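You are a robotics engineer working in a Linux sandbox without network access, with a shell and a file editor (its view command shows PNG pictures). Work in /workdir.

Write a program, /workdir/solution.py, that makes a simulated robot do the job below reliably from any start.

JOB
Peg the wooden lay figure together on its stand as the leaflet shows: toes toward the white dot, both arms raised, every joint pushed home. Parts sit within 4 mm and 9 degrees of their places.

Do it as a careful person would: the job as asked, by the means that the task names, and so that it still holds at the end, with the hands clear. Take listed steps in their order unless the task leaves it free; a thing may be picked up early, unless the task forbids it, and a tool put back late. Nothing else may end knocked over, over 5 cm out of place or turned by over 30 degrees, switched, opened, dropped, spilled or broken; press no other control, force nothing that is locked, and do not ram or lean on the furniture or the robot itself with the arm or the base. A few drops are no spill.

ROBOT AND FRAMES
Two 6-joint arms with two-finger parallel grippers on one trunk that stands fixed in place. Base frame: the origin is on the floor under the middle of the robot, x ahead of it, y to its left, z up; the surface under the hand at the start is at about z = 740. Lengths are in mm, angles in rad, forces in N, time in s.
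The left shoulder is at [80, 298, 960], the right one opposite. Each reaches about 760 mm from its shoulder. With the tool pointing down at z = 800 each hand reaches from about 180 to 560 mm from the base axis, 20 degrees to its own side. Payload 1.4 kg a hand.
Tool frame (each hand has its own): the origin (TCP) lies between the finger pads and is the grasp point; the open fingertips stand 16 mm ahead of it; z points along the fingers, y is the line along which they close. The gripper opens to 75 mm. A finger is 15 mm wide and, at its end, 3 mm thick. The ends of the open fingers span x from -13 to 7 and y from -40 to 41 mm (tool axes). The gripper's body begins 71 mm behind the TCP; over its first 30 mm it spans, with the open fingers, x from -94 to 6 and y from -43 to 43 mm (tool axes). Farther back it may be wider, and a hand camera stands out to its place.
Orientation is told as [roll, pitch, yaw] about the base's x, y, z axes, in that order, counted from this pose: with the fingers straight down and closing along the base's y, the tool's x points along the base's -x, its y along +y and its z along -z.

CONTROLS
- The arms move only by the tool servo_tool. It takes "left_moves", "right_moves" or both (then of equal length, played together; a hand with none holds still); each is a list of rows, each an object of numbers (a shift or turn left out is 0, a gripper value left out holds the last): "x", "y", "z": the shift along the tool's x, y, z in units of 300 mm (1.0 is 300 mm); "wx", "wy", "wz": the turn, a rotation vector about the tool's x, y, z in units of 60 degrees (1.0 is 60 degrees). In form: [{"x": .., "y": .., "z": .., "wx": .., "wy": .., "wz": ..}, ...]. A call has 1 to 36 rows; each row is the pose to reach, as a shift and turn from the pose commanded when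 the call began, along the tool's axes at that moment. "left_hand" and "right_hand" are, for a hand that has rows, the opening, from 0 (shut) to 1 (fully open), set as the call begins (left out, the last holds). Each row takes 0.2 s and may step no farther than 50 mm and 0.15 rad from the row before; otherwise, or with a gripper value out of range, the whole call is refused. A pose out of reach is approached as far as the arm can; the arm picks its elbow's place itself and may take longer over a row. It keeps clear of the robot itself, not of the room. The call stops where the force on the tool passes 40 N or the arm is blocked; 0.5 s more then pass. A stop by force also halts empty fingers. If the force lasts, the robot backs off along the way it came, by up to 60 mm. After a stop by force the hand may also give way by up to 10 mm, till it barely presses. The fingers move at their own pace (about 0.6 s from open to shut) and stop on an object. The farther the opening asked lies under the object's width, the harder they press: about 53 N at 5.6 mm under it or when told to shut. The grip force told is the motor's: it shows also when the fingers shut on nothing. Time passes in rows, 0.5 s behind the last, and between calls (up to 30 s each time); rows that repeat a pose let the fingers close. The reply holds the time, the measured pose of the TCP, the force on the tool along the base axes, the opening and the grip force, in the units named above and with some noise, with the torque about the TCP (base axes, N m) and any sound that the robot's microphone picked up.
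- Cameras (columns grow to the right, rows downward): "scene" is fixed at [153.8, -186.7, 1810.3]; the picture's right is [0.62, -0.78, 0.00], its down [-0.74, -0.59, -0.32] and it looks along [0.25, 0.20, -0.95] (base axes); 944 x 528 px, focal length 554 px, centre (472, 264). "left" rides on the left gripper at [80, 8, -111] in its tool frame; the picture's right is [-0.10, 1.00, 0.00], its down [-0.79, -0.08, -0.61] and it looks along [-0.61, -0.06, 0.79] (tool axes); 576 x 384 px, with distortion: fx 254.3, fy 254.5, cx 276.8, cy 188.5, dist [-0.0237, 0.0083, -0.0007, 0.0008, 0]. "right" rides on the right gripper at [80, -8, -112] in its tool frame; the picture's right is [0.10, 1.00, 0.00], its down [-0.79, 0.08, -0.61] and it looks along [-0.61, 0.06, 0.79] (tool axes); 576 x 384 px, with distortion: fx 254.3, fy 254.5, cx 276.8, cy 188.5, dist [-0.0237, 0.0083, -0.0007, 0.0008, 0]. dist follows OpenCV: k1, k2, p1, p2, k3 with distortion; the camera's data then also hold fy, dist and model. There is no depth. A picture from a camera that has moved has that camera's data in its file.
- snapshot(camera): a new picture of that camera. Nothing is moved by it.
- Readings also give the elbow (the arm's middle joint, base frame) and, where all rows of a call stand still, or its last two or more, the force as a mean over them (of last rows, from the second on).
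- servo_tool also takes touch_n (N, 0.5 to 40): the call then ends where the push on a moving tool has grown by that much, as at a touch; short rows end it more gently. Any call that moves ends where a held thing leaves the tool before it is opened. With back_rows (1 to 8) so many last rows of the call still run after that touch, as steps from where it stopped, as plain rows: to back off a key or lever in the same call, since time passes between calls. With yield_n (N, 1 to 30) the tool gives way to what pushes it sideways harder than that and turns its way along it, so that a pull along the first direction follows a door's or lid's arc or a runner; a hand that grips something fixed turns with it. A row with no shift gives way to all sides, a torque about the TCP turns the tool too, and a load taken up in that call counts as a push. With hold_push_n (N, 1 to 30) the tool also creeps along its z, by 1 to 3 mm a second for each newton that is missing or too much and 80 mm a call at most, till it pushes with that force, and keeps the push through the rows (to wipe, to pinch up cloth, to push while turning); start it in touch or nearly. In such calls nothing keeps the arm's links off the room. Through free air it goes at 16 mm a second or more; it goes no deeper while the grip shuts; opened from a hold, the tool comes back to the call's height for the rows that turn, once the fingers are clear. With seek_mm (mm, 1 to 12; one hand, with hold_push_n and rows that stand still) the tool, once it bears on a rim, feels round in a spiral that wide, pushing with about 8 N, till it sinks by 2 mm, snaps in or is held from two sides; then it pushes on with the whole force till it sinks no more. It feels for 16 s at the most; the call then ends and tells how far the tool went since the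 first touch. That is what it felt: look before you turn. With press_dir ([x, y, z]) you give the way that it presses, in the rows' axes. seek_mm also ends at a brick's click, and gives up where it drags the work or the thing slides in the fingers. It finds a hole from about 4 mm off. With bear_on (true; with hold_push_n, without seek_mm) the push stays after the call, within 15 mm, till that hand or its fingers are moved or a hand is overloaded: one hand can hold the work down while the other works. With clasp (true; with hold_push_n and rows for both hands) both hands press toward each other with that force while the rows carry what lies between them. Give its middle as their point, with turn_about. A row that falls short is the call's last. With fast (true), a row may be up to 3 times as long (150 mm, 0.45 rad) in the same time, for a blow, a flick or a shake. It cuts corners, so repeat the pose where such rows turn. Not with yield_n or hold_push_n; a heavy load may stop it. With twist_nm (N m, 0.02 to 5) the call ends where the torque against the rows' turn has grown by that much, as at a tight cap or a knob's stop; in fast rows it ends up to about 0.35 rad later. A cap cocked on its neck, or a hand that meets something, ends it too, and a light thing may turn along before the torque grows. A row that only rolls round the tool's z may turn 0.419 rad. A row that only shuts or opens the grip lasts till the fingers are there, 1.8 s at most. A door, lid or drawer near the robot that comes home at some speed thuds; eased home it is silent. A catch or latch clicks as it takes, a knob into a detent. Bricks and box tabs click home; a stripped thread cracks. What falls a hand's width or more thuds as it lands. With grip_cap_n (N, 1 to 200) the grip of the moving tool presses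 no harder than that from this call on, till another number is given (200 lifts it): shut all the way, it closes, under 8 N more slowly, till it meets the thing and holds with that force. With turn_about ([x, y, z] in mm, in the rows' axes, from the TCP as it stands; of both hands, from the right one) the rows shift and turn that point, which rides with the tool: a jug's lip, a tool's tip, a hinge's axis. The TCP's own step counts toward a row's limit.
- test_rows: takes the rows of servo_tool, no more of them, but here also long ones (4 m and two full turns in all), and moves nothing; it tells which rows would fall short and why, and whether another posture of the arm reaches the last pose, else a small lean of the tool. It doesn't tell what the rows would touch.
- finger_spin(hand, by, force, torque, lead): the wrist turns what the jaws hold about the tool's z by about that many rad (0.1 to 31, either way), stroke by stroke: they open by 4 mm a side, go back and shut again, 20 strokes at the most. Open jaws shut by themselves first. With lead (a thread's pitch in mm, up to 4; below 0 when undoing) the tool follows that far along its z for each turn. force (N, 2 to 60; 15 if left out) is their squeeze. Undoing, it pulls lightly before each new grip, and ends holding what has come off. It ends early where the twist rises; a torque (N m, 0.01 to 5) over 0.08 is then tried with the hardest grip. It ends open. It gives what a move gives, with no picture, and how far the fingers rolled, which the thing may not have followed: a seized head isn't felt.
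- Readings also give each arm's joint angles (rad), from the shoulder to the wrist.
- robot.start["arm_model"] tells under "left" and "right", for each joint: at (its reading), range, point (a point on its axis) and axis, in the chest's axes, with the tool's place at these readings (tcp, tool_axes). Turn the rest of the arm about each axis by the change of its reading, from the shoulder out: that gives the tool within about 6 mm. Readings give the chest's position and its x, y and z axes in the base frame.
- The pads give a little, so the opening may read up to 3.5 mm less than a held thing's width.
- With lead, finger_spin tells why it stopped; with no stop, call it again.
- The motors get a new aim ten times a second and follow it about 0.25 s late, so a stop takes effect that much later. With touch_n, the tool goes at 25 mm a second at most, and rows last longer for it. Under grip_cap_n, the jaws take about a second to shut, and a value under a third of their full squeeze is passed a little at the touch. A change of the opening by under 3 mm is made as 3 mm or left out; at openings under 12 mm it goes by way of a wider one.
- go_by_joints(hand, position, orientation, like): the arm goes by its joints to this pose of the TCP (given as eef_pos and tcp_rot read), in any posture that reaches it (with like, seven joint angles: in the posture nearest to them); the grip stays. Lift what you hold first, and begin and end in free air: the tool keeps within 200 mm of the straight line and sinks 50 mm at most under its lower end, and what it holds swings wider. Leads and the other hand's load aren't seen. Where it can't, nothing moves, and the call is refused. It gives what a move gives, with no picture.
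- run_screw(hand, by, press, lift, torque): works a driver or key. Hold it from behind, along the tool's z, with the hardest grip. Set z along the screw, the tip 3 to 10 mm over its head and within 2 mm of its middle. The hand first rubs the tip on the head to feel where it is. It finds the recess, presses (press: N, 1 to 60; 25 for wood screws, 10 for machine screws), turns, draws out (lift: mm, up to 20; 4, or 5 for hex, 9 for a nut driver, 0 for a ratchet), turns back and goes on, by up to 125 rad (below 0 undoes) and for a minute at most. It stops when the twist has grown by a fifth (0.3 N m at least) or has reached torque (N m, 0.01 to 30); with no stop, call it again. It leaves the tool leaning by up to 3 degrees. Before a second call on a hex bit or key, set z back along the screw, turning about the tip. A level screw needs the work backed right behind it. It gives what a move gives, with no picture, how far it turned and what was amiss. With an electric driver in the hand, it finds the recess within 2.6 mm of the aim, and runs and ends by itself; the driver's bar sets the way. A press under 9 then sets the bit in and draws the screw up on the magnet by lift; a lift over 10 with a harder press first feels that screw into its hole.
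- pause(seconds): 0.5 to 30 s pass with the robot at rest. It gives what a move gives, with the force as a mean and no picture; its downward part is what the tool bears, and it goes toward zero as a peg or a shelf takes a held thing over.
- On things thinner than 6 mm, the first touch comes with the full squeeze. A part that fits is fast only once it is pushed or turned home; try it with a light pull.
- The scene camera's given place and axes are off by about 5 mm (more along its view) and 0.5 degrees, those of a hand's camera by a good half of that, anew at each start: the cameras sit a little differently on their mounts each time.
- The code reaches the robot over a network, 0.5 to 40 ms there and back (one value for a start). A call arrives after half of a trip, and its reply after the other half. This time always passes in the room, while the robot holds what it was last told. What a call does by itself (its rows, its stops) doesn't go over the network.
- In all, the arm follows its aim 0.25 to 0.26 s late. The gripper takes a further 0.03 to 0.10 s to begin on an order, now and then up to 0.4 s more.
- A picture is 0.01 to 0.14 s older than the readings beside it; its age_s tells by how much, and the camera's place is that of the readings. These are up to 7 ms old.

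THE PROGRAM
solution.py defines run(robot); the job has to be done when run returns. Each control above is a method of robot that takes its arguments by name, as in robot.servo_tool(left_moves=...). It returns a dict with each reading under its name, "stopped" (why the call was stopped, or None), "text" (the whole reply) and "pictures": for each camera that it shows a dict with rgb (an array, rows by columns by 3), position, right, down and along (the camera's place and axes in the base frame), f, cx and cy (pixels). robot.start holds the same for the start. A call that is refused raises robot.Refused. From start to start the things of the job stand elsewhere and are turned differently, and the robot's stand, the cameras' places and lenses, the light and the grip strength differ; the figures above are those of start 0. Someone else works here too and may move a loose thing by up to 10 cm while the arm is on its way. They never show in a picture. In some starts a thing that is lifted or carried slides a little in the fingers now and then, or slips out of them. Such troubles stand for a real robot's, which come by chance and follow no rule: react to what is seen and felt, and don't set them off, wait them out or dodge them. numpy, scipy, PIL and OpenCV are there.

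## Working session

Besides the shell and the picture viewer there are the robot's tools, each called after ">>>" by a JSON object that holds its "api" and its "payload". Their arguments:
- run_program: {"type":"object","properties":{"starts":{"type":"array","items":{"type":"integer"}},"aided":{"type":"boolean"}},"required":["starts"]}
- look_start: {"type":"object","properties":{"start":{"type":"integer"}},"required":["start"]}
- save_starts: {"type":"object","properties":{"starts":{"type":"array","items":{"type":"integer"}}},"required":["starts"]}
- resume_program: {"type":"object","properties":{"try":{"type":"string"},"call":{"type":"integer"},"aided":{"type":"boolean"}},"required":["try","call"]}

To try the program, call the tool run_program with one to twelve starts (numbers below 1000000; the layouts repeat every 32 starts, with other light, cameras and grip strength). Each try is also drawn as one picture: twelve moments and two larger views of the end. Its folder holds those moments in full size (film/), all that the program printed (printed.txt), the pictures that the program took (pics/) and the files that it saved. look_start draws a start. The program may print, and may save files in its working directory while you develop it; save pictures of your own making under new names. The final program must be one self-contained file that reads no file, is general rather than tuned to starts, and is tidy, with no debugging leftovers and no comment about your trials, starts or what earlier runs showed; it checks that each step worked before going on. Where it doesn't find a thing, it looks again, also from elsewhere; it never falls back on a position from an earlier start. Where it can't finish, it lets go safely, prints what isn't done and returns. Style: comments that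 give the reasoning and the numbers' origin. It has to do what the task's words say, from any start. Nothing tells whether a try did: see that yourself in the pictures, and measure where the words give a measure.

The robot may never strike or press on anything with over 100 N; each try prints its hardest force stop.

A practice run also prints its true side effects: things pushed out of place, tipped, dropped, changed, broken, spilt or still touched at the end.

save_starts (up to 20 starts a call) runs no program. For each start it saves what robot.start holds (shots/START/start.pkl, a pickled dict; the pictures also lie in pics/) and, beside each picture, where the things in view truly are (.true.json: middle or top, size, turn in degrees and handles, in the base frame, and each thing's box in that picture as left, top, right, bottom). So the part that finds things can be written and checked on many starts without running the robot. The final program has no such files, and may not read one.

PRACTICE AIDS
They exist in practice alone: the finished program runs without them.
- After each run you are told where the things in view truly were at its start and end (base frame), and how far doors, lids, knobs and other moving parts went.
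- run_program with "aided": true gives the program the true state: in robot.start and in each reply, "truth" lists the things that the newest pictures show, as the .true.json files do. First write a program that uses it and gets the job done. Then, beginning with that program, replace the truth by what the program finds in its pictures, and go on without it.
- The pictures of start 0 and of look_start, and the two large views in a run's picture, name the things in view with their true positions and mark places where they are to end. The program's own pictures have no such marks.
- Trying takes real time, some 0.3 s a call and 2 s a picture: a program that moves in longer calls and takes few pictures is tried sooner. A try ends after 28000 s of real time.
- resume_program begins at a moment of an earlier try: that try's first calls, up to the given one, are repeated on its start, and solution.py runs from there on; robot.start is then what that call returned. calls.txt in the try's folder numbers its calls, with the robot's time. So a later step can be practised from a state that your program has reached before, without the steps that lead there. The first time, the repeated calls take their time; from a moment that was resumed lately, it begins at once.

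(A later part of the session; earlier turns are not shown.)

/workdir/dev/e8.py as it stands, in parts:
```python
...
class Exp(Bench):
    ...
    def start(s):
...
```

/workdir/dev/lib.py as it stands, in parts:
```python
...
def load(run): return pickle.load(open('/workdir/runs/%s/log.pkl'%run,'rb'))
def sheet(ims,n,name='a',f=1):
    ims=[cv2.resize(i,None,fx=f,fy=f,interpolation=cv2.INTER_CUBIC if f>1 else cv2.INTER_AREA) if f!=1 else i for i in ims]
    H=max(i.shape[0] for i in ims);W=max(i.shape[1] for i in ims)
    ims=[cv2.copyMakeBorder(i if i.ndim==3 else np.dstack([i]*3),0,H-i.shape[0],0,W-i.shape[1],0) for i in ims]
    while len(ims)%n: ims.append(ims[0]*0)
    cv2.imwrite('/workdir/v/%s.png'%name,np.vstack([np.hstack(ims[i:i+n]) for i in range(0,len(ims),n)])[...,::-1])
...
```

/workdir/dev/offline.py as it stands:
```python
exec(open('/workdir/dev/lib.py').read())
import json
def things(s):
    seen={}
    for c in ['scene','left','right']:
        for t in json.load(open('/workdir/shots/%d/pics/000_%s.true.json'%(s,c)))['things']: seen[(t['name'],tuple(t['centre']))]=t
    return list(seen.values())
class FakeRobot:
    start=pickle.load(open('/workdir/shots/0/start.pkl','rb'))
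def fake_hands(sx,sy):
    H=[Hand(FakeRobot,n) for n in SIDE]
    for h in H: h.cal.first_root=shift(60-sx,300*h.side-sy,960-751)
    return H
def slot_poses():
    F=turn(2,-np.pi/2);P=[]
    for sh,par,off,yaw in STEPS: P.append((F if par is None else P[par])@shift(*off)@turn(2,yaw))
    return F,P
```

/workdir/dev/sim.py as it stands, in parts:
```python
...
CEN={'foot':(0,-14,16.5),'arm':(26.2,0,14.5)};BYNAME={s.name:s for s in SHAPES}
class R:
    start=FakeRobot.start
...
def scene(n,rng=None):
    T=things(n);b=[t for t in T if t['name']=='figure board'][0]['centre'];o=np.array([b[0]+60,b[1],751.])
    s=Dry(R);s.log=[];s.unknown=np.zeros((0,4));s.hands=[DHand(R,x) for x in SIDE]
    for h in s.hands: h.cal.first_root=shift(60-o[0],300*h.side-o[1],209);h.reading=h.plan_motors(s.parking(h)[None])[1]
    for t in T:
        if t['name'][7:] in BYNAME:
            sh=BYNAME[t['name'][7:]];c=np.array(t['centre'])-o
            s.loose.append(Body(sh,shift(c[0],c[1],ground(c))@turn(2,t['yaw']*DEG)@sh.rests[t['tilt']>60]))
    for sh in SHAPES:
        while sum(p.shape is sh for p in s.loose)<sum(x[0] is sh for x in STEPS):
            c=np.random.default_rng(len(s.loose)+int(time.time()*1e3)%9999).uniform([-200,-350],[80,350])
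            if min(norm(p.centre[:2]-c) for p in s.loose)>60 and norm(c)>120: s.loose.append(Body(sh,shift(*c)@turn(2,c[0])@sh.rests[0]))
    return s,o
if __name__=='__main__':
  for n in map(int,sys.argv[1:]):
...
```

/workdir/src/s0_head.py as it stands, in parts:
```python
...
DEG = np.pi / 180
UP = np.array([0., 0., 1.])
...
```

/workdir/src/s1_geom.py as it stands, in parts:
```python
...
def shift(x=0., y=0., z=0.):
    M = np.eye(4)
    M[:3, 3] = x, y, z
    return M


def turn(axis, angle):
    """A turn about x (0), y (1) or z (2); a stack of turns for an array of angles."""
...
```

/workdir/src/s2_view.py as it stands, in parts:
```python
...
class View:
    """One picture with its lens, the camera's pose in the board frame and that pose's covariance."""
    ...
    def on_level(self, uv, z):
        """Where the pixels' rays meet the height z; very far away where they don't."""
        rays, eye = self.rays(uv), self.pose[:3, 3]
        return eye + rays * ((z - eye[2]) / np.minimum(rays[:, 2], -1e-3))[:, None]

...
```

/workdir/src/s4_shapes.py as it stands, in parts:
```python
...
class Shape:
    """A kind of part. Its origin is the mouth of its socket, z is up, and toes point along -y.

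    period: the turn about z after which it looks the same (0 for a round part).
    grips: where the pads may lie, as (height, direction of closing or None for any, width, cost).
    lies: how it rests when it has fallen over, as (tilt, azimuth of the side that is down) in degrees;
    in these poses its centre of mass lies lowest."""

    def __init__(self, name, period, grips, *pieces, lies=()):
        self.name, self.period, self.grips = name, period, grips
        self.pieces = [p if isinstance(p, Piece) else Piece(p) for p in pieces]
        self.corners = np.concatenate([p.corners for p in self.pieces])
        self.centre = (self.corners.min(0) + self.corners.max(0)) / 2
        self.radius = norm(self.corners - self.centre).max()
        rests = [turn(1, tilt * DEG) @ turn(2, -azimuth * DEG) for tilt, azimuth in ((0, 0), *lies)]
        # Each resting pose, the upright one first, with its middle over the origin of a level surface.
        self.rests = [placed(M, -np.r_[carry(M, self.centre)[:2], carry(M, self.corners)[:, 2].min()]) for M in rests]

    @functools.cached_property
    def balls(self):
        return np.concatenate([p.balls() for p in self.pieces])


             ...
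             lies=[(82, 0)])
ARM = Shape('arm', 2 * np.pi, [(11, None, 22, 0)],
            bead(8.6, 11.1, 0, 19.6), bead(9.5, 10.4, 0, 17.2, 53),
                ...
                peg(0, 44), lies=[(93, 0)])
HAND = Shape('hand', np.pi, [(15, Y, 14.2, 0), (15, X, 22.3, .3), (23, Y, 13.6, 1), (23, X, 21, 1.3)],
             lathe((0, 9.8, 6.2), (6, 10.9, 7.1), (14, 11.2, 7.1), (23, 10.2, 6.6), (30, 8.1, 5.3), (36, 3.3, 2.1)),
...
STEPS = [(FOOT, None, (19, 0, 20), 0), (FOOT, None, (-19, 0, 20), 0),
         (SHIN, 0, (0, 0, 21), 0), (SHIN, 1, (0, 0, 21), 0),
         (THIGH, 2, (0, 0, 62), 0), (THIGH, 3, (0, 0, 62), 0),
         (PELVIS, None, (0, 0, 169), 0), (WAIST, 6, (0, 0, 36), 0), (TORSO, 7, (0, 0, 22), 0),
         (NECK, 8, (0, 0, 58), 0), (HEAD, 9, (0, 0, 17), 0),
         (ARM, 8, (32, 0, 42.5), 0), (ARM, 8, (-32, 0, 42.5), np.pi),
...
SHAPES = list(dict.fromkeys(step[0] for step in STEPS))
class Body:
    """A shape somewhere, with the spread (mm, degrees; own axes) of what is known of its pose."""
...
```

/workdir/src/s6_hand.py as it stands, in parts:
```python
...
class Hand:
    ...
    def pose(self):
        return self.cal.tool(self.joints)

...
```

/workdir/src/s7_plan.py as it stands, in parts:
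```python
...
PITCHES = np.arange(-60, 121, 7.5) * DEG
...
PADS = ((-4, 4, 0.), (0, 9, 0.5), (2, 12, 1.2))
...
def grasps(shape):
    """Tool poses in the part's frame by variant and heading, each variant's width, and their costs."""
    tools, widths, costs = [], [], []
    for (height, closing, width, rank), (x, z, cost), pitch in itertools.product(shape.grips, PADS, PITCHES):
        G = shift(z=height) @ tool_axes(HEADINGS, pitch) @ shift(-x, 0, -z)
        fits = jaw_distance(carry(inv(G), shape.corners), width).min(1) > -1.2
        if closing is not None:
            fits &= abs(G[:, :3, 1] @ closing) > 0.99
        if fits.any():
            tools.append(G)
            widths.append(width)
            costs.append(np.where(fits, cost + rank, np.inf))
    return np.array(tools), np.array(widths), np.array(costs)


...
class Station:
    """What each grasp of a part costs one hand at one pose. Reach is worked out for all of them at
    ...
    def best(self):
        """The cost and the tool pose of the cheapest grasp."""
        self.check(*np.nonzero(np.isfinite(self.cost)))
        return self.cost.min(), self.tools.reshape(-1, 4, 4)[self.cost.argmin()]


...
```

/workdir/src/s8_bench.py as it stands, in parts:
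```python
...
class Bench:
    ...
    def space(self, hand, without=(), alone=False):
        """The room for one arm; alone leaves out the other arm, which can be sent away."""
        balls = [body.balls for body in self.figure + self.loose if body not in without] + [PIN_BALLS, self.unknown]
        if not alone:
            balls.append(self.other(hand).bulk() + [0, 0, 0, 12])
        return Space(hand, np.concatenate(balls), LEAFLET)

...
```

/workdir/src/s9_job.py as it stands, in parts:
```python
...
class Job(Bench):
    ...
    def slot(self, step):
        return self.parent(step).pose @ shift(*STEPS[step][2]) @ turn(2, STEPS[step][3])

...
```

View /workdir/start0/pics/000_scene.png

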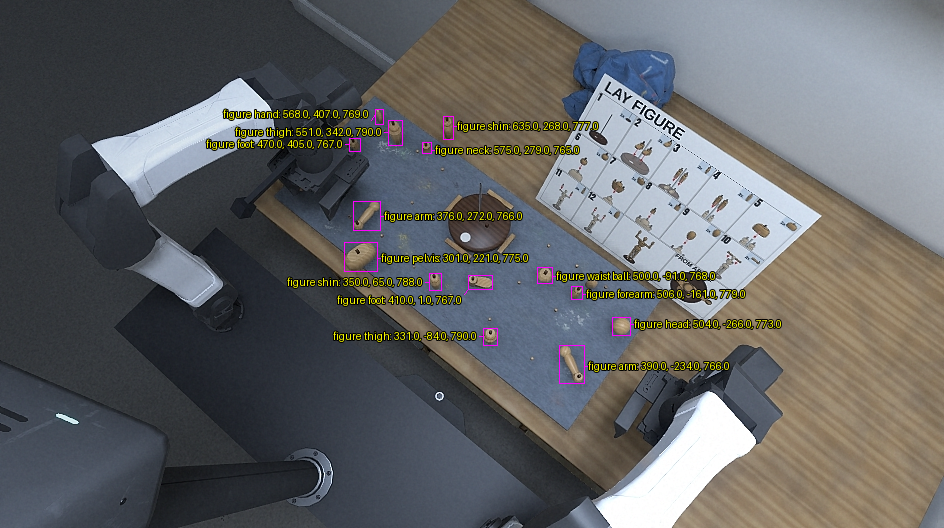

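```bash
cd /workdir; python3 - <<'E'
exec(open('dev/offline.py').read())
for n in range(16):
    T=things(n);print(n,len(T),sorted(set(t['name'][7:] for t in T)-{s.name for s in SHAPES}), [ (t['centre']) for t in T if 'stand' in t['name'] or 'board' in t['name']])
print(things(0)[0])
E
cat dev/e8.py; cat dev/e9.py
```

```text
0 16 [] []
1 16 [] []
2 16 [] []
3 16 [] []
4 16 [] []
5 16 [] []
6 16 [] []
7 16 [] []
8 16 [] []
9 16 [] []
10 16 [] []
11 16 [] []
12 16 [] []
13 16 [] []
14 16 [] []
15 16 [] []
{'name': 'figure foot', 'centre': [470.0, 405.0, 767.0], 'size': [21.0, 48.0, 33.0], 'yaw': -90.0, 'tilt': 0, 'foot_top_z': [751.0, 784.0]}
CEN={'foot':(0,-14,16.5),'arm':(26.2,0,14.5)}
BYNAME={s.name:s for s in SHAPES+[STAND]}
def crop(v,c,r,n=300):
    eye=v.pose[:3,3];d=c-eye;L=norm(d);d=d/L;right=unit(np.cross(d,UP));down=np.cross(d,right)
    g=(np.arange(n)-(n-1)/2)/(n/2)*r;P=c+g[None,:,None]*right+g[:,None,None]*down
    uv=v.project(P).astype(np.float32)
    return cv2.remap(v.rgb,uv[...,0],uv[...,1],cv2.INTER_CUBIC),(lambda Q:(lambda q:np.stack([q@right,q@down],-1)/(q@d)[...,None]*L/r*(n/2)+(n-1)/2)(Q-eye))
STRIP=[]
def tile(v,c,bodies,text,r=50):
    im,pr=crop(v,c,r,260)
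    for b in bodies:
        if not v.shows(b.centre,b.shape.radius): continue
        for q in pr(carry(b.pose,visible_outline(v,b,bodies,5)[0])): cv2.circle(im,tuple(np.round(q*16).astype(int).tolist()),10,(0,255,0),-1,cv2.LINE_AA,4)
    cv2.putText(im,text,(3,14),0,.45,(255,255,0),1);STRIP.append(im)
def flush(name,n=6):
    if not STRIP: return
    while len(STRIP)%n: STRIP.append(STRIP[0]*0)
    cv2.imwrite(name+'.jpg',np.vstack([np.hstack(STRIP[i:i+n]) for i in range(0,len(STRIP),n)])[...,::-1]);STRIP.clear()
class Exp(Bench):
    def truth(s): return s.robot.snapshot(camera='scene')['truth']
    def show(s,T=None):
        say('   truth',[(t['name'][7:],*np.round(np.array(t['centre'])-s.origin).astype(int).tolist(),round(t['yaw']),t['tilt']) for t in T or s.truth() if t['name'][7:] in BYNAME and norm((np.array(t['centre'])-s.origin)[:2])<100])
    def start(s):
        views=[v for h in s.hands for v in s.find_board(h)]
        for h in s.hands: views+=s.survey(h)
        for v in views:
            v.hand.cal.place(v)
            if v.evidence: apply_evidence(v,v.evidence)
        s.truth()
        T=list({(t['name'],tuple(t['centre'])):t for e in LOG for t in e['r'].get('truth',[]) if e['kind']!='start'}.values())
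        b=[t for t in T if t['name']=='figure board'][0]['centre'];s.origin=np.array([b[0]+60,b[1],751.])
        for t in T:
            n=t['name'][7:]
            if n in BYNAME and n!='stand':
                R=turn(2,t['yaw']*DEG);M=placed(R,np.array(t['centre'])-s.origin-R[:3,:3]@np.array(CEN.get(n,(0,0,0))));M[2,3]=t['foot_top_z'][0]-751
                s.loose.append(Body(BYNAME[n],M,(1.5,1.5,.2,.2,.2,2)))
        s.unknown=np.zeros((0,4));fit([s.stand],views,s.loose);say('stand',gap(turn(2,-np.pi/2),s.stand.pose),s.stand.support);s.stand.spread=np.array([.5,.5,.2,.2,.2,1])
        dump((s,views,T),'survey.pkl')
    def slot(s,i):
        sh,par,off,yaw=STEPS[i];return (s.stand if par is None else s.seated[par]).pose@shift(*off)@turn(2,yaw)
    def plan(s,i):
        best=(np.inf,)
        for h in s.hands:
            for part in s.loose:
                if part.shape is STEPS[i][0]:
                    sp=s.space(h,[part],True);m=match(Station(sp,part),Station(sp,Body(part.shape,s.slot(i)),True))
                    if m[0]<best[0]: best=m+(h,part)
        return best
    def pick(s,h,part,G,width):
        if not s.parked(s.other(h)) and s.space(h,[part]).clearance(h.cal.solve(np.array([part.pose@G,backed(part.pose@G,50)])),75).min()<s.space(h,[part],True).clearance(h.cal.solve(np.array([part.pose@G,backed(part.pose@G,50)])),75).min(): s.park(s.other(h))
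        s.travel(h,h.cal.solve(backed(part.pose@G,50)),min(width+TAKE_ROOM,75))
        v=s.look(h);p0=part.pose;fit([part],[v],s.loose+s.figure,keep_views=True);fix=h.pose@h.cal.mount@inv(v.pose)
        h.follow(h.line(h.pose,fix@part.pose@G),rest=1);hold=inv(h.pose)@fix@part.pose
        h.set_opening(0);s.loose.remove(part);h.held,h.hold=part,hold
        h.follow(h.line(h.pose,shift(z=34)@h.pose),rest=1);s.measure_hold(h,s.look(h),(1.5,1.5,1.5,3,3,4));say('  width',h.width,width,'hold',gap(inv(G),h.hold),'%.2f'%part.support)
    def measure_hold(s,h,v,spread):
        part=h.held;tool=v.pose@inv(h.cal.mount);part.pose,part.spread=tool@h.hold,np.array(spread,float);cov=v.cov;v.cov=np.eye(6)*1e-6
        fit([part],[v],s.figure);v.cov=cov;h.hold=inv(tool)@part.pose
    def post(s,h,tools,joint):
        """watcher's posture"""
        w=s.other(h);q=h.cal.solve(tools);part=Body(h.held.shape,tools[0]@h.hold)
        space=s.space(w,alone=True);space.balls=np.r_[space.balls,part.balls,np.concatenate([h.bulk(x) for x in q])+[0,0,0,4]]
        out=joint-w.cal.root[:3,3];swing,dip,dist=grid(np.arange(-60,61,10)*DEG,np.array([0,10,20,30,42])*DEG,[190,225,265,310]).T
        heading=np.arctan2(out[1],out[0])+swing;poses=sight(w,joint,dist,heading,dip,15*DEG);J=w.cal.solve(poses)
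        own=unit((joint-(tools[0]@h.cal.mount)[:3,3])[:2]);across=abs(np.cos(heading)*own[1]-np.sin(heading)*own[0])
        score=np.where(slack(J)>.1,(across+.1)*200/dist*np.cos(dip),0);order=np.argsort(-score)[:120];order=order[score[order]>0]
        order=order[space.clearance(J[order],75)>12][:25];jaws=Body(jaw_shape(round(h.width),True),tools[0]);best=[]
        for k in order:
            v=View.__new__(View);v.__dict__.update(s.lens.__dict__);v.pose=poses[k]@w.cal.mount;v.own_jaws=[Body(jaw_shape(75,False),inv(w.cal.mount))];v.other_jaws=[jaws]
            n=[]
            for b in [part]+s.figure:
                if norm(b.centre-joint)<b.shape.radius+30:
                    P=carry(b.pose,visible_outline(v,b,[part]+s.figure)[0]);n.append((norm(P-joint)<45).sum())
            best.append((score[k]*np.sqrt(1/(1/(n[0]+1)+1/(sum(n[1:])+1))),k,n))
        best.sort(key=lambda b:-b[0]);k=best[0][1];say('  post across %.2f dip %.0f dist %.0f'%(across[k],dip[k]/DEG,dist[k]),best[0][2]);return J[k]
    def sense(s,h,i,turn_,tag,own=True,spread=(1.5,1.5,1.5,1.5,1.5,2)):
        part=h.held or s.part;w=s.other(h);views=[s.look(x,learn=False) for x in ([w,h] if own else [w])]
        for v in views: v.cov=v.cov+np.diag([.5,.5,.5,.1,.1,.1])**2
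        if h.held: part.pose=h.pose@h.hold
        p0=part.pose;part.spread=np.array(spread,float);near=[b for b in s.figure if norm(b.centre-part.centre)<b.shape.radius+130];old=[b.pose for b in near]
        fit([part]+near,views,s.loose+[b for b in s.figure if b not in near],keep_views=True)
        if h.held and own: h.hold=inv(h.pose)@part.pose
        e=gap(s.slot(i)@turn(2,turn_),part.pose);par=STEPS[i][1];par=s.stand if par is None else s.seated[par]
        say('    %-7s e'%tag,e,'moved',gap(p0,part.pose)[:3],'%.2f'%part.support,'parent',gap(old[near.index(par)],par.pose) if par in near else '','%.2f'%par.support,'F',h.force)
        for v in views: tile(v,s.slot(i)[:3,3]+[0,0,10],[part]+s.figure,tag)
        if not own:
            for b,p in zip(near,old): b.pose=p
        return e
    def insert(s,h,i,turn_,width):
        part=h.held;seat=lambda z:s.slot(i)@shift(0,0,z)@turn(2,turn_)@inv(h.hold);top=20 if part.shape is PELVIS else 10 if part.shape is FOOT else 12;w=s.other(h)
        J=s.post(h,np.array([seat(top+4),seat(0),seat(top+26),backed(seat(0),50)]),s.slot(i)[:3,3]+[0,0,top])
        s.travel(h,h.cal.solve(seat(top+26)));s.travel(w,J,75)
        way=np.sign(h.cal.solve(seat(0))-h.cal.solve(seat(top)));way[way==0]=1
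        for attempt in range(3):
            for k in range(4):
                h.creep(seat(top+4),way);e=s.sense(h,i,turn_,'hover')
                if norm(e[:2])<1.3 and norm(e[3:])<1.5: break
            h.follow(h.line(h.pose,seat(top-6),3),rest=1,learn=False);d=gap(seat(0)@h.hold,h.pose@h.hold);say('  entered',d,h.force)
            if d[2]<top-3: break
            s.sense(h,i,turn_,'stuck',False);h.follow(h.line(h.pose,seat(top+6)),learn=False)
        h.follow(h.line(h.pose,seat(0),3),rest=1,learn=False);say('  down',gap(seat(0)@h.hold,h.pose@h.hold),h.force);s.sense(h,i,turn_,'down',False,(1.5,1.5,3,1.5,1.5,2))
        joint=s.slot(i)[:3,3];aim=unit(np.r_[joint[:2]*min(1,35/(norm(joint[:2])+1e-6)),0]-joint) if norm(joint[:2])>35 else -UP;hold=h.hold
        for F in FORCES:
            for f in (F*.6,F,F):
                st=h.press(joint,f*aim,1.);x=extra(s.robot.last)
                if st or x: say('  !!',st,x)
            h.hold=inv(h.pose)@part.pose;s.sense(h,i,turn_,'push %d'%F,False,(1.5,1.5,3,1.5,1.5,2));s.show(s.robot.last['truth'])
            h.press(joint,F*.4*aim);h.press(joint,0*aim);h.press(joint,0*aim)
            if PULL:
                for f in (3,6,6): h.press(joint,f*UP)
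                h.hold=hold;s.sense(h,i,turn_,'pull',False,(2,2,4,1.5,1.5,2));s.show(s.robot.last['truth'])
                h.follow(h.line(h.pose,seat(0),3),rest=1,learn=False)
        h.set_opening(min(width+LEAVE_ROOM,75));s.part=part;h.held=None;h.follow(h.line(h.pose,backed(h.pose,50)),rest=1)
        part.pose=s.slot(i)@turn(2,turn_);s.sense(h,i,turn_,'done',True,(1,1,2,1.5,1.5,3));s.show(s.robot.last['truth']);flush('%02d'%i)
        part.spread=np.array([.4,.4,.3,.4,.4,1.]);s.seated[i]=part;part.pose=part.pose@turn(2,-turn_)
    def step(s,i):
        t=time.time();b=s.plan(i)
        if b[0]==np.inf: say('no plan',i);return False
        c,k,a,tu,h,part=b;G,W,_=grasps(part.shape);say('STEP',i,part.shape.name,h.name,'cost %.1f variant %d pitch %.0f plan %.1fs'%(c,k//25,PITCHES[k%25]/DEG,time.time()-t),'call',s.robot.n)
        s.pick(h,part,G[k,a],W[k]);s.insert(h,i,tu,W[k]);return True
    def regrasp(s,i):
        best=(np.inf,);opts=[]
        for part in s.loose:
            if part.shape is not STEPS[i][0]: continue
            sp=[s.space(h,[part],True) for h in s.hands];src=[Station(x,part) for x in sp];goal=[Station(x,Body(part.shape,s.slot(i)),True) for x in sp]
            balls=sp[0].balls;spots=grid(np.arange(-170,61,20.),np.arange(-300,301,20.));room=(cdist(spots,balls[:,:2])-balls[:,3]*np.where(balls[:,2]<8,-3,1)).min(1);room=np.minimum(room,norm(spots)-70);chosen=[]
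            for j in np.argsort(-room):
                if all(norm(spots[j]-c)>90 for c in chosen) and len(chosen)<6: chosen.append(spots[j])
            for c in chosen:
                for yaw in np.arange(0,part.shape.period or .1,np.pi/6):
                    mid=[Station(x,Body(part.shape,shift(*c)@turn(2,yaw))) for x in sp]
                    opts.append((min(match(src[j],mid[j],False)[0] for j in (0,1))+min(match(mid[j],goal[j],False)[0] for j in (0,1)),part,src,mid,goal))
        for lb,part,src,mid,goal in sorted(opts,key=lambda o:o[0])[:40]:
            if lb>=best[0]: break
            m=min([match(src[j],mid[j])+(j,) for j in (0,1)],key=lambda m:m[0]);c=m[0]+min(match(mid[j],goal[j])[0] for j in (0,1))
            if c<best[0]: best=(c,m,part,mid[0].body.pose)
        if best[0]==np.inf: say('no regrasp');return False
        c,(_,k,a,tu,j),part,pose=best;h=s.hands[j];G,W,_=grasps(part.shape);say('REGRASP',part.shape.name,h.name,c,pose[:3,3]);s.park(s.other(h));s.pick(h,part,G[k,a],W[k]);pose=pose@turn(2,tu)
        s.travel(h,h.cal.solve(shift(z=34)@pose@inv(h.hold)));h.follow(h.line(h.pose,shift(z=-.5)@pose@inv(h.hold)),rest=1);h.set_opening(min(75,W[k]+TAKE_ROOM));h.follow(h.line(h.pose,backed(h.pose,50)),rest=1)
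        h.held=None;part.pose,part.spread=pose,np.array([2,2,.2,.2,.2,4]);s.loose.append(part);fit([part],[s.look(h)],s.loose);say('  put',gap(pose,part.pose),part.support);s.park(h);return True
FORCES=(10,26);PULL=True;RESUME=None;LAST=9
def run(robot):
    robot=Rec(robot)
    if RESUME: s=undump(RESUME,robot);robot.n=s.n
    else: s=Exp(robot);s.start();s.lens=View(robot.start['pictures']['left'])
    for i in range(len(s.seated),LAST):
        s.n=robot.n;dump(s,'step%02d.pkl'%i)
        if not(s.step(i) or s.regrasp(i) and s.step(i)): break
def run(robot):
    robot=Rec(robot);s=undump('/workdir/runs/012_start0/step04.pkl',robot);h,w=s.hands;part=s.seated[3];joint=part.pose[:3,3]
    def shot(tag):
        v=s.look(w,learn=False);say(tag,h.force,extra(robot.last));s.show(robot.last['truth']);tile(v,joint+[0,0,5],[],tag,40)
    T=backed(h.pose,-50);h.follow(h.line(h.pose,T),rest=1);h.set_opening(0);T=h.pose;shot('grip')
    for F in (0,18,34):
        for f in (F*.5,F,F,F): st=h.press(joint,-f*UP);say(st,extra(robot.last),h.force)
        shot('push %d'%F);r=robot.pause(seconds=1.);say(extra(r))
        for f in (F*.4,0,0): h.press(joint,-f*UP)
        h.set_opening(32);h.follow(h.line(h.pose,T),rest=1);h.set_opening(0);shot('regrip')
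        for z in (4,8):
            h.follow(h.line(h.pose,shift(z=z)@T,1),rest=1,learn=False);shot('up %d'%z)
        h.follow(h.line(h.pose,T,2),rest=1,learn=False)
    for z in (8,14,25):
        h.follow(h.line(h.pose,shift(z=z)@T,1),rest=1,learn=False);shot('up %d'%z)
    flush('a',5)
```

```bash
cd /workdir; python3 - <<'E'
exec(open('dev/offline.py').read())
for n in (1,13):
    d=json.load(open('/workdir/shots/%d/pics/000_scene.true.json'%n));print(d.keys());
    print([(t['name'][7:],t['centre'],t['tilt']) for t in things(n)])
ims=[cv2.imread('shots/%d/pics/000_scene.png'%n)[...,::-1] for n in (1,13)]
sheet(ims,1)
E
```

```text
dict_keys(['time_s', 'things'])
[('foot', [694.0, 266.0, 767.0], 0), ('foot', [458.0, -35.0, 767.0], 0), ('shin', [568.0, 459.0, 788.0], 0), ('shin', [517.0, 85.0, 788.0], 0), ('thigh', [470.0, 431.0, 790.0], 0), ('thigh', [683.0, -223.0, 790.0], 0), ('pelvis', [374.0, 315.0, 772.0], 17), ('waist ball', [409.0, 37.0, 768.0], 0), ('torso', [668.0, 425.0, 786.0], 0), ('neck', [496.0, 336.0, 765.0], 0), ('head', [491.0, -111.0, 773.0], 0), ('arm', [544.0, 260.0, 766.0], 0), ('arm', [461.0, -240.0, 766.0], 0), ('forearm', [674.0, 180.0, 779.0], 0), ('forearm', [585.0, -166.0, 779.0], 0), ('hand', [568.0, 178.0, 769.0], 0)]
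dict_keys(['time_s', 'things'])
[('foot', [576.0, 150.0, 767.0], 0), ('foot', [503.0, -332.0, 767.0], 0), ('shin', [530.0, 204.0, 788.0], 0), ('shin', [557.0, -153.0, 788.0], 0), ('thigh', [394.0, 272.0, 790.0], 0), ('thigh', [511.0, -108.0, 790.0], 0), ('pelvis', [298.0, -194.0, 775.0], 0), ('waist ball', [436.0, -254.0, 768.0], 0), ('torso', [316.0, 323.0, 786.0], 0), ('neck', [451.0, 330.0, 765.0], 0), ('head', [332.0, -140.0, 773.0], 0), ('arm', [643.0, 300.0, 755.0], 0), ('arm', [427.0, -99.0, 766.0], 0), ('forearm', [642.0, 154.0, 768.0], 0), ('forearm', [451.0, -299.0, 779.0], 0), ('hand', [653.0, 236.0, 758.0], 0)]
```

```bash
cd /workdir; python3 - <<'E'
import re
s=open('dev/sim.py').read()
s=s.replace("""    T=things(n);b=[t for t in T if t['name']=='figure board'][0]['centre'];o=np.array([b[0]+60,b[1],751.])""","""    T=things(n);o=np.array([*STANDS[n],751.])""")
s=s.replace("class R:","STANDS={0:(508,80),1:(560,80),2:(560,80),3:(560,80),8:(560,80),4:(460,80),5:(410,-80),6:(410,80),7:(500,-20),9:(460,20),10:(560,-110),11:(560,-20),14:(560,-20),12:(510,80),15:(510,80),13:(460,20)}\nclass R:")
open('dev/sim.py','w').write(s)
E
timeout 500 python3 dev/sim.py 0 2>&1 | tail -20
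```

```text
0 [508.  80.] cpu 26 robot 482 footL p52 footL p8(down) footR p52 shinR p60 shinL p52 thighL p52 thighR p52 pelviR p52 waistL p38 torsoL p45 neckL p45 headR p60 armL p52 armR p52 foreaL p38 foreaR p52 handL p52 handR p30(down) handR p60
```

View /workdir/v/a.png

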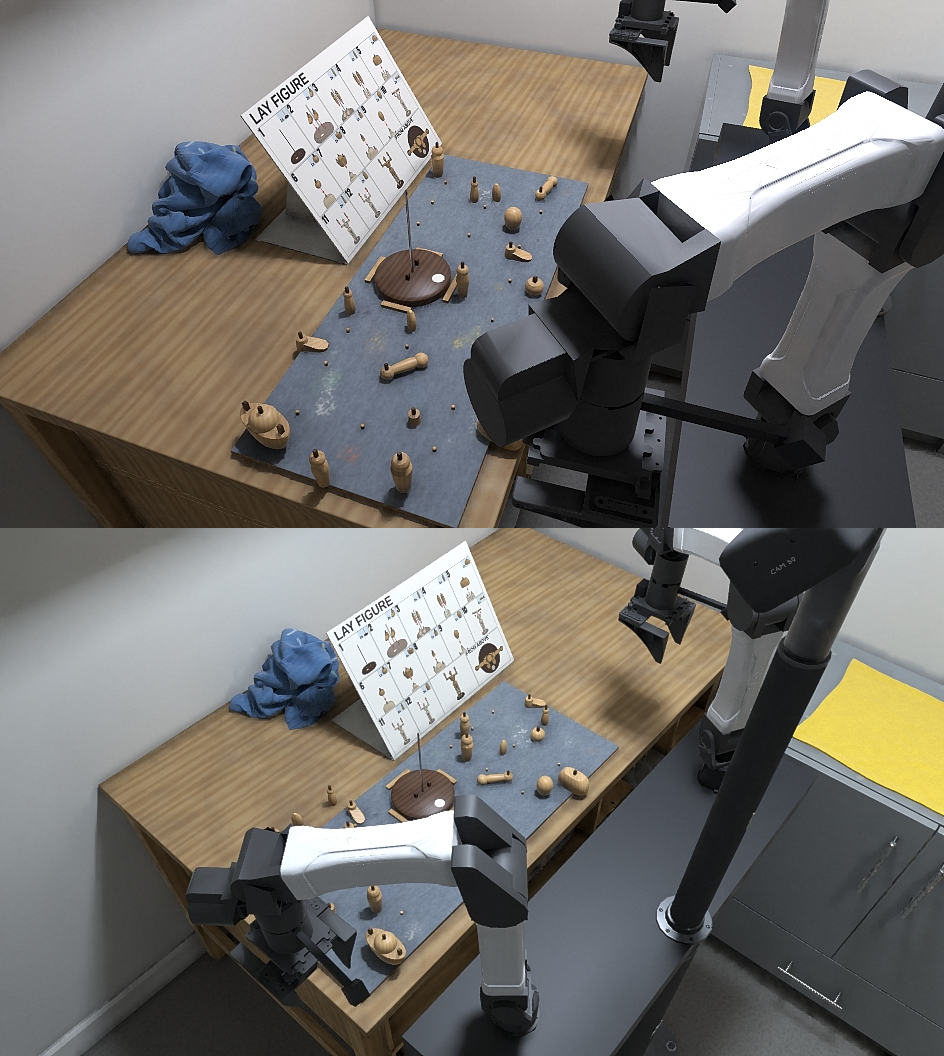

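```bash
cd /workdir; sed -i 's/1:(560,80),2:/1:(605,100),2:/; s/13:(460,20)/13:(500,-20)/' dev/sim.py
(timeout 560 python3 dev/sim.py 1 2 3 4 5 6 7 > /tmp/s1.txt 2>&1 &  timeout 560 python3 dev/sim.py 8 9 10 11 12 13 14 15 > /tmp/s2.txt 2>&1; wait); cat /tmp/s1.txt /tmp/s2.txt
```

```text
1 [605. 100.] cpu 28 robot 384 footR p52 footL p52 shinL p60 shinR p60 thighL p60 thighR p60 pelviL p38(down) pelviL p52 waistL p52 torsoL p60 neckL p52 headL p52 
   !!no grasp gets the arm to its place
 
   !!no grasp gets the arm to its place
 foreaL p52 foreaL p60 handL p52 
   !!no grasp gets the hand to its place

2 [560.  80.] cpu 37 robot 396 footL p52 footL p15(down) footR p52 shinL p60 shinR p60 thighL p45 thighR p60 pelviL p30(down) pelviL p52 
   !!no grasp gets the waist ball to its place
 torsoL p90 neckL p45 headL p52 
   !!no grasp gets the arm to its place
 
   !!no grasp gets the arm to its place
 foreaL p52 foreaL p60 handL p52 
   !!no grasp gets the hand to its place

3 [560.  80.] cpu 33 robot 400 footL p52 footR p15(down) footR p52 shinL p60 shinR p60 thighL p45 thighR p60 pelviL p30(down) pelviL p52 waistL p45 torsoL p52 neckL p52 headL p52 
   !!no grasp gets the arm to its place
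 
   !!no grasp gets the arm to its place
 foreaL p45 foreaR p60 handL p52 
   !!no grasp gets the hand to its place

4 [460.  80.] cpu 21 robot 469 footL p52 footR p52 shinR p60 shinL p60 thighL p60 thighR p38 pelviL p38 waistL p38 torsoL p45 neckL p38 headL p45 armR p52 armL p52 foreaL p38 foreaR p52 handL p45 
   !!no grasp gets the hand to its place

5 [410. -80.] cpu 32 robot 485 footR p52 footL p52 shinR p60 shinL p60 thighL p38 thighR p45 pelviR p7(down) pelviR p52 waistR p38 torsoL p90 neckR p38 
   !!the right arm finds no free way
 headR p45 armR p45 armL p0(down) armL p45 foreaR p38 foreaL p45 handR p38 handL p52
6 [410.  80.] cpu 42 robot 593 footL p52 footR p7(down) footR p52 shinL p60 shinR p60 thighR p60 thighL p83 pelviL p7(down) pelviR p38 waistL p38 torsoL p38 neckL p38 headR p45 armR p45 armL p52 foreaL p38 foreaR p52 handL p38 handL p0(down) handL p52
7 [500. -20.] cpu 24 robot 514 footR p52 footR p8(down) footL p52 shinR p60 shinL p52 thighL p52 thighR p52 pelviL p52 waistR p38 torsoL p60 neckL p52 headR p52 armR p52 armL p0(down) armL p52 foreaR p38 foreaL p45 handL p52 handR p45
8 [560.  80.] cpu 47 robot 431 footL p8(down) footL p52 footR p7(down) footR p60 shinR p60 shinL p52 thighR p60 thighL p60 pelviL p30 waistL p52 torsoL p60 neckL p52 headL p52 
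   !!no grasp gets the arm to its place
 
   !!no grasp gets the arm to its place
 foreaL p45 foreaL p60 handL p52 
   !!no grasp gets the hand to its place

9 [460.  20.] cpu 27 robot 502 footR p52 footL p52 shinR p60 shinL p52 thighL p38 thighR p38 pelviR p0(down) pelviR p52 waistL p38 torsoL p45 neckL p45 headR p52 armR p52 armL p45 foreaL p38 foreaR p38 handL p45 handL p15(down) handR p52
10 [ 560. -110.] cpu 31 robot 465 footR p60 footL p23(down) footL p52 shinL p60 shinR p60 thighL p52 thighR p52 pelviR p8(down) pelviR p52 waistR p52 torsoL p60 neckR p52 headR p52 
   !!no grasp gets the arm to its place
 
   !!no grasp gets the arm to its place
 foreaR p52 foreaR p52 handR p52 handR p60
11 [560. -20.] cpu 35 robot 452 footR p52 footL p0(down) footL p52 shinL p60 shinR p60 thighL p52 thighR p60 pelviR p45 waistR p45 torsoL p60 neckR p52 headR p52 
   !!no grasp gets the arm to its place
 
   !!no grasp gets the arm to its place
 foreaL p52 foreaR p52 handR p52 handL p0(down) handL p60
12 [510.  80.] cpu 27 robot 508 footL p52 footL p8(down) footR p52 shinR p60 shinL p60 thighL p38 thighR p52 pelviL p52 waistL p38 torsoL p45 neckL p45 headL p45 armL p52 armR p0(down) armR p52 foreaL p38 foreaR p52 handL p45 handL p60
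13 [500. -20.] cpu 32 robot 527 footL p52 footR p0(down) footR p52 shinL p60 shinR p60 thighL p52 thighR p45 pelviR p38 waistR p38 torsoL p22(down) torsoR p60 neckL p52 headL p52 armL p30(down) armR p52 
   !!no grasp gets the arm to its place
 foreaR p38 foreaL p45 handL p52 handL p45(down) handR p52
14 [560. -20.] cpu 29 robot 387 footL p52 footR p52 shinR p60 shinL p60 thighR p60 
   !!no grasp gets the thigh to its place
 pelviL p52 waistL p52 torsoL p52 neckR p52 headR p52 
   !!no grasp gets the arm to its place
 
   !!no grasp gets the arm to its place
 foreaR p52 foreaL p52 handL p60 handL p45(down) handR p52
15 [510.  80.] cpu 29 robot 548 footR p60 footL p52 shinL p60 shinR p60 thighL p52 thighR p52 pelviR p52 waistL p38 torsoL p52 neckL p45 headL p52 armR p52 armL p45(down) armL p52 foreaL p38 foreaR p52 handL p0(down) handL p52 handL p30(down) handR p60
```

```bash
cd /workdir; python3 - <<'E'
s=open('src/s4_shapes.py').read()
s=s.replace("""    grips: where the pads may lie, as (height, direction of closing or None for any, width, cost).
""","""    grips: where the pads may lie, as (height or point, direction of closing or None for any, width, cost).
""")
s=s.replace("""ARM = Shape('arm', 2 * np.pi, [(11, None, 22, 0)],""","""ARM = Shape('arm', 2 * np.pi, [(11, None, 22, 0), ((19, 0, 10), Y, 17.8, .3), ((53, 0, 10.5), None, 20.8, 1.5)],""")
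s=s.replace("""HAND = Shape('hand', np.pi, [(15, Y, 14.2, 0), (15, X, 22.3, .3), (23, Y, 13.6, 1), (23, X, 21, 1.3)],""","""HAND = Shape('hand', np.pi, [(height, turn(2, angle * DEG)[:3, 0], size * 2 * np.hypot(11.2 * np.cos(angle * DEG), 7.1 * np.sin(angle * DEG)),
                              extra + 2.5 * abs(np.sin(2 * angle * DEG)))
                             for height, size, extra in ((15, 1, 0), (23, .93, 1)) for angle in (-30, -15, 0, 15, 30, 90)],""")
open('src/s4_shapes.py','w').write(s)
s=open('src/s7_plan.py').read()
s=s.replace("""    for (height, closing, width, rank), (x, z, cost), pitch in itertools.product(shape.grips, PADS, PITCHES):
        G = shift(z=height) @""","""    for (point, closing, width, rank), (x, z, cost), pitch in itertools.product(shape.grips, PADS, PITCHES):
        G = shift(*point if np.ndim(point) else point * UP) @""")
open('src/s7_plan.py','w').write(s)
E
cat > dev/dbg.py <<'E'
exec(open('/workdir/dev/sim.py').read().split("if __name__")[0])
def upto(s,i):
    for st in range(i):
        sh=STEPS[st][0];s.seated[st]=Body(sh,s.slot(st));s.loose.remove([p for p in s.loose if p.shape is sh][-1])
def rep(st):
    n0=np.isfinite(st.cost).sum();c=st.best()[0];ok=np.isfinite(st.cost);G=grasps(st.body.shape)[0][ok]
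    p=np.degrees(np.arccos(-G[:,2,2])).round()
    return '%d->%d best %.1f pitch %s'%(n0,ok.sum(),c,(p.min(),p.max()) if len(p) else '')
if __name__=='__main__':
  for a in sys.argv[1:]:
    n,i=map(int,a.split(':'));s,o=scene(n);sh=STEPS[i][0];keep=[p for p in s.loose if p.shape is sh]
    upto(s,i);s.loose=[p for p in s.loose if p.shape is not sh]+keep
    for h in s.hands:
        print(a,h.name,'seat',rep(Station(s.space(h,[],True),Body(sh,s.slot(i)),True)))
        for p in keep: print('    part',p.centre,p.pose[:3,2],rep(Station(s.space(h,[p],True),p)))
E
python3 dev/dbg.py 14:4 2:7 1:11 1:12 1:16 4:16 2>&1 | sed 's/np.float64//g'
```

```text
14:4 left seat 382->127 best 0.2 pitch ((38.0), (98.0))
    part [137.   224.     2.11] [-0.26 -0.96  0.09] 268->0 best inf pitch 
    part [-195. -256.   39.] [0. 0. 1.] 121->107 best 0.0 pitch ((45.0), (75.0))
14:4 right seat 479->193 best 0.0 pitch ((30.0), (98.0))
    part [137.   224.     2.11] [-0.26 -0.96  0.09] 0->0 best inf pitch 
    part [-195. -256.   39.] [0. 0. 1.] 1314->1194 best 0.0 pitch ((0.0), (75.0))
2:7 left seat 283->180 best 0.2 pitch ((38.0), (98.0))
    part [118.   8.   6.] [0. 0. 1.] 14->0 best inf pitch 
2:7 right seat 203->152 best 0.0 pitch ((52.0), (105.0))
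    part [118.   8.   6.] [0. 0. 1.] 0->0 best inf pitch 
1:11 left seat 238->0 best inf pitch 
    part [-61.  160.   14.6] [0. 0. 1.] 375->115 best 1.1 pitch ((0.0), (52.0))
    part [-144.  -340.    14.6] [0. 0. 1.] 11->5 best 2.7 pitch ((45.0), (52.0))
1:11 right seat 219->42 best 0.8 pitch ((68.0), (112.0))
    part [-61.  160.   14.6] [0. 0. 1.] 0->0 best inf pitch 
    part [-144.  -340.    14.6] [0. 0. 1.] 490->271 best 1.0 pitch ((0.0), (52.0))
1:12 left seat 276->22 best 0.8 pitch ((60.0), (98.0))
    part [-61.  160.   14.6] [0. 0. 1.] 375->115 best 1.1 pitch ((0.0), (52.0))
    part [-144.  -340.    14.6] [0. 0. 1.] 11->4 best 2.7 pitch ((45.0), (52.0))
1:12 right seat 120->0 best inf pitch 
    part [-61.  160.   14.6] [0. 0. 1.] 0->0 best inf pitch 
    part [-144.  -340.    14.6] [0. 0. 1.] 490->252 best 1.0 pitch ((0.0), (52.0))
1:16 left seat 256->238 best 0.0 pitch ((52.0), (112.0))
    part [-37.  78.  18.] [0. 0. 1.] 273->4 best 1.1 pitch ((45.0), (52.0))
    part [-131.66   72.     18.  ] [0. 0. 1.] 499->317 best 0.6 pitch ((0.0), (60.0))
1:16 right seat 42->38 best 1.2 pitch ((90.0), (112.0))
    part [-37.  78.  18.] [0. 0. 1.] 9->0 best inf pitch 
    part [-131.66   72.     18.  ] [0. 0. 1.] 40->37 best 0.6 pitch ((38.0), (60.0))
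4:16 left seat 323->289 best 0.0 pitch ((38.0), (112.0))
    part [133.   306.    -3.91] [ 0.09  0.99 -0.1 ] 21->0 best inf pitch 
    part [ 28.4  153.64  18.  ] [0. 0. 1.] 586->287 best 0.5 pitch ((0.0), (52.0))
4:16 right seat 171->113 best 0.0 pitch ((68.0), (112.0))
    part [133.   306.    -3.91] [ 0.09  0.99 -0.1 ] 0->0 best inf pitch 
    part [ 28.4  153.64  18.  ] [0. 0. 1.] 5->0 best inf pitch 
```

```bash
cd /workdir; cat > solution.py <<'E'
def run(robot):
    for t in robot.snapshot(camera='scene')['truth']:
        if t['name'][7:] in ('board','stand') or not t['name'].startswith('figure'): print(t['name'],t['centre'],t['size'],t['yaw'])
E
python3 dev/dbg.py 3:11 3:12 3:16 10:11 10:12 10:15 11:11 11:12 2>&1 | sed 's/np.float64//g' | grep seat
```

```text
3:11 left seat 278->0 best inf pitch 
3:11 right seat 250->52 best 0.8 pitch ((52.0), (105.0))
3:12 left seat 331->38 best 0.8 pitch ((52.0), (98.0))
3:12 right seat 190->0 best inf pitch 
3:16 left seat 276->253 best 0.0 pitch ((45.0), (112.0))
3:16 right seat 107->77 best 0.5 pitch ((83.0), (112.0))
10:11 left seat 162->0 best inf pitch 
10:11 right seat 343->28 best 0.8 pitch ((52.0), (98.0))
10:12 left seat 229->48 best 0.8 pitch ((60.0), (105.0))
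10:12 right seat 300->0 best inf pitch 
10:15 left seat 54->51 best 0.8 pitch ((83.0), (112.0))
10:15 right seat 286->259 best 0.0 pitch ((45.0), (112.0))
11:11 left seat 237->0 best inf pitch 
11:11 right seat 300->40 best 0.8 pitch ((52.0), (105.0))
11:12 left seat 282->42 best 0.8 pitch ((52.0), (105.0))
11:12 right seat 243->0 best inf pitch 
```

>>> {"api": "run_program", "payload": {"starts": [1,13], "aided": true}}

```text
start 1: the program ran to its end; ended at 0 s after 1 calls; force stops 0; side effects: none; picture: runs/014_start1/film.png
truly, at the start (base frame, mm): figure foot middle [694.0, 266.0, 767.0], turned -72.0 degrees; figure foot middle [458.0, -35.0, 767.0], turned -84.0 degrees; figure shin middle [568.0, 459.0, 788.0], turned -128.0 degrees; figure shin middle [517.0, 85.0, 788.0], turned -21.0 degrees; figure thigh middle [470.0, 431.0, 790.0], turned -22.0 degrees; figure thigh middle [683.0, -223.0, 790.0], turned -95.0 degrees; figure pelvis middle [374.0, 315.0, 772.0], turned 176.0 degrees; figure waist ball middle [409.0, 37.0, 768.0], turned 69.0 degrees; figure torso middle [668.0, 425.0, 786.0], turned -14.0 degrees; figure neck middle [496.0, 336.0, 765.0], turned 146.0 degrees; figure head middle [491.0, -111.0, 773.0], turned 34.0 degrees; figure arm middle [544.0, 260.0, 766.0], turned 46.0 degrees; figure arm middle [461.0, -240.0, 766.0], turned 79.0 degrees; figure forearm middle [674.0, 180.0, 779.0], turned 29.0 degrees; figure forearm middle [585.0, -166.0, 779.0], turned -63.0 degrees; figure hand middle [568.0, 178.0, 769.0], turned 129.0 degrees
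truly, at the end (base frame, mm): figure foot middle [694.0, 266.0, 767.0], turned -72.0 degrees; figure foot middle [458.0, -35.0, 767.0], turned -84.0 degrees; figure shin middle [568.0, 459.0, 788.0], turned -128.0 degrees; figure shin middle [517.0, 85.0, 788.0], turned -21.0 degrees; figure thigh middle [470.0, 431.0, 790.0], turned -22.0 degrees; figure thigh middle [683.0, -223.0, 790.0], turned -95.0 degrees; figure pelvis middle [374.0, 315.0, 772.0], turned 176.0 degrees; figure waist ball middle [409.0, 37.0, 768.0], turned 69.0 degrees; figure torso middle [668.0, 425.0, 786.0], turned -14.0 degrees; figure neck middle [496.0, 336.0, 765.0], turned 146.0 degrees; figure head middle [491.0, -111.0, 773.0], turned 34.0 degrees; figure arm middle [544.0, 260.0, 766.0], turned 46.0 degrees; figure arm middle [461.0, -240.0, 766.0], turned 79.0 degrees; figure forearm middle [674.0, 180.0, 779.0], turned 29.0 degrees; figure forearm middle [585.0, -166.0, 779.0], turned -63.0 degrees; figure hand middle [568.0, 178.0, 769.0], turned 129.0 degrees

start 13: the program ran to its end; ended at 0 s after 1 calls; force stops 0; side effects: none; picture: runs/014_start13/film.png
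truly, at the start (base frame, mm): figure foot middle [576.0, 150.0, 767.0], turned -103.0 degrees; figure foot middle [503.0, -332.0, 767.0], turned -45.0 degrees; figure shin middle [530.0, 204.0, 788.0], turned 150.0 degrees; figure shin middle [557.0, -153.0, 788.0], turned -139.0 degrees; figure thigh middle [394.0, 272.0, 790.0], turned -142.0 degrees; figure thigh middle [511.0, -108.0, 790.0], turned -169.0 degrees; figure pelvis middle [298.0, -194.0, 775.0], turned 1.0 degrees; figure waist ball middle [436.0, -254.0, 768.0], turned -170.0 degrees; figure torso middle [316.0, 323.0, 786.0], turned 5.0 degrees; figure neck middle [451.0, 330.0, 765.0], turned -53.0 degrees; figure head middle [332.0, -140.0, 773.0], turned 27.0 degrees; figure arm middle [643.0, 300.0, 755.0], turned -36.0 degrees; figure arm middle [427.0, -99.0, 766.0], turned -131.0 degrees; figure forearm middle [642.0, 154.0, 768.0], turned 28.0 degrees; figure forearm middle [451.0, -299.0, 779.0], turned -87.0 degrees; figure hand middle [653.0, 236.0, 758.0], turned 33.0 degrees
truly, at the end (base frame, mm): figure foot middle [576.0, 150.0, 767.0], turned -103.0 degrees; figure foot middle [503.0, -332.0, 767.0], turned -45.0 degrees; figure shin middle [530.0, 204.0, 788.0], turned 150.0 degrees; figure shin middle [557.0, -153.0, 788.0], turned -139.0 degrees; figure thigh middle [394.0, 272.0, 790.0], turned -142.0 degrees; figure thigh middle [511.0, -108.0, 790.0], turned -169.0 degrees; figure pelvis middle [298.0, -194.0, 775.0], turned 1.0 degrees; figure waist ball middle [436.0, -254.0, 768.0], turned -170.0 degrees; figure torso middle [316.0, 323.0, 786.0], turned 5.0 degrees; figure neck middle [451.0, 330.0, 765.0], turned -53.0 degrees; figure head middle [332.0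, -140.0, 773.0], turned 27.0 degrees; figure arm middle [643.0, 300.0, 755.0], turned -36.0 degrees; figure arm middle [427.0, -99.0, 766.0], turned -131.0 degrees; figure forearm middle [642.0, 154.0, 768.0], turned 28.0 degrees; figure forearm middle [451.0, -299.0, 779.0], turned -87.0 degrees; figure hand middle [653.0, 236.0, 758.0], turned 33.0 degrees
```

```bash
cd /workdir; cat runs/014_start1/printed.txt runs/014_start13/printed.txt; python3 - <<'E'
exec(open('dev/offline.py').read())
for n in range(16):
    s=pickle.load(open('shots/%d/start.pkl'%n,'rb'));print(n,s['chest position'],s['arm_model']['left']['point'][0],s['left_eef_pos'],s['right_eef_pos'])
E
```

```text
0 [-0.1, -0.0, 960.0] [60.0, 300.0, -40.9] [291.4, 266.8, 972.5] [304.3, -378.5, 968.4]
1 [-0.2, -0.0, 959.7] [60.0, 300.0, -40.9] [210.7, 507.1, 1019.6] [294.5, -402.7, 970.6]
2 [-0.0, -0.0, 960.0] [60.0, 300.0, -40.9] [330.5, 219.6, 972.7] [290.7, -410.0, 971.6]
3 [0.1, 0.1, 959.9] [60.0, 300.0, -40.9] [305.8, 252.1, 1021.2] [292.7, -405.9, 971.4]
4 [-0.0, -0.1, 959.9] [60.0, 300.0, -40.9] [306.6, 249.1, 996.5] [270.1, -40.2, 973.2]
5 [0.1, -0.1, 959.7] [60.0, 300.0, -40.9] [271.7, 38.9, 973.0] [280.9, -277.6, 1020.5]
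6 [0.1, 0.2, 960.0] [60.0, 300.0, -40.9] [276.9, 281.9, 1018.0] [271.8, 23.7, 973.7]
7 [-0.1, -0.1, 960.0] [60.0, 300.0, -40.9] [331.1, 215.8, 972.7] [315.4, -111.2, 973.2]
8 [0.1, -0.0, 960.1] [60.0, 300.0, -40.9] [288.9, 314.2, 1032.7] [301.6, -386.8, 970.5]
9 [-0.0, 0.0, 960.1] [60.0, 300.0, -40.9] [231.4, 491.3, 971.1] [321.6, -88.9, 973.1]
10 [-0.0, 0.1, 959.8] [60.0, 300.0, -40.9] [302.1, 146.9, 1024.1] [299.2, -148.6, 1022.7]
11 [-0.0, -0.2, 960.0] [60.0, 300.0, -40.9] [301.7, 144.3, 1018.7] [310.5, -122.8, 1000.9]
12 [-0.0, 0.0, 960.0] [60.0, 300.0, -40.9] [324.4, 274.2, 1021.6] [290.0, -410.6, 969.8]
13 [-0.0, 0.2, 960.0] [60.0, 300.0, -40.9] [246.1, 478.4, 994.8] [272.5, -442.0, 972.1]
14 [0.1, -0.1, 960.0] [60.0, 300.0, -40.9] [339.4, 205.1, 972.5] [317.7, -107.3, 973.1]
15 [-0.1, -0.0, 960.0] [60.0, 300.0, -40.9] [289.0, 269.8, 1032.8] [292.7, -405.4, 971.2]
```

```bash
cd /workdir; python3 - <<'E'
exec(open('dev/offline.py').read())
for n,uv in ((1,(412,273)),(13,(422,790-528))):
    s=pickle.load(open('shots/%d/start.pkl'%n,'rb'));v=View(s['pictures']['scene']);print(n,v.on_level(np.array([uv]),771))
E
```

```text
1 [[606.33  80.42 771.  ]]
13 [[516.69  23.09 771.  ]]
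```

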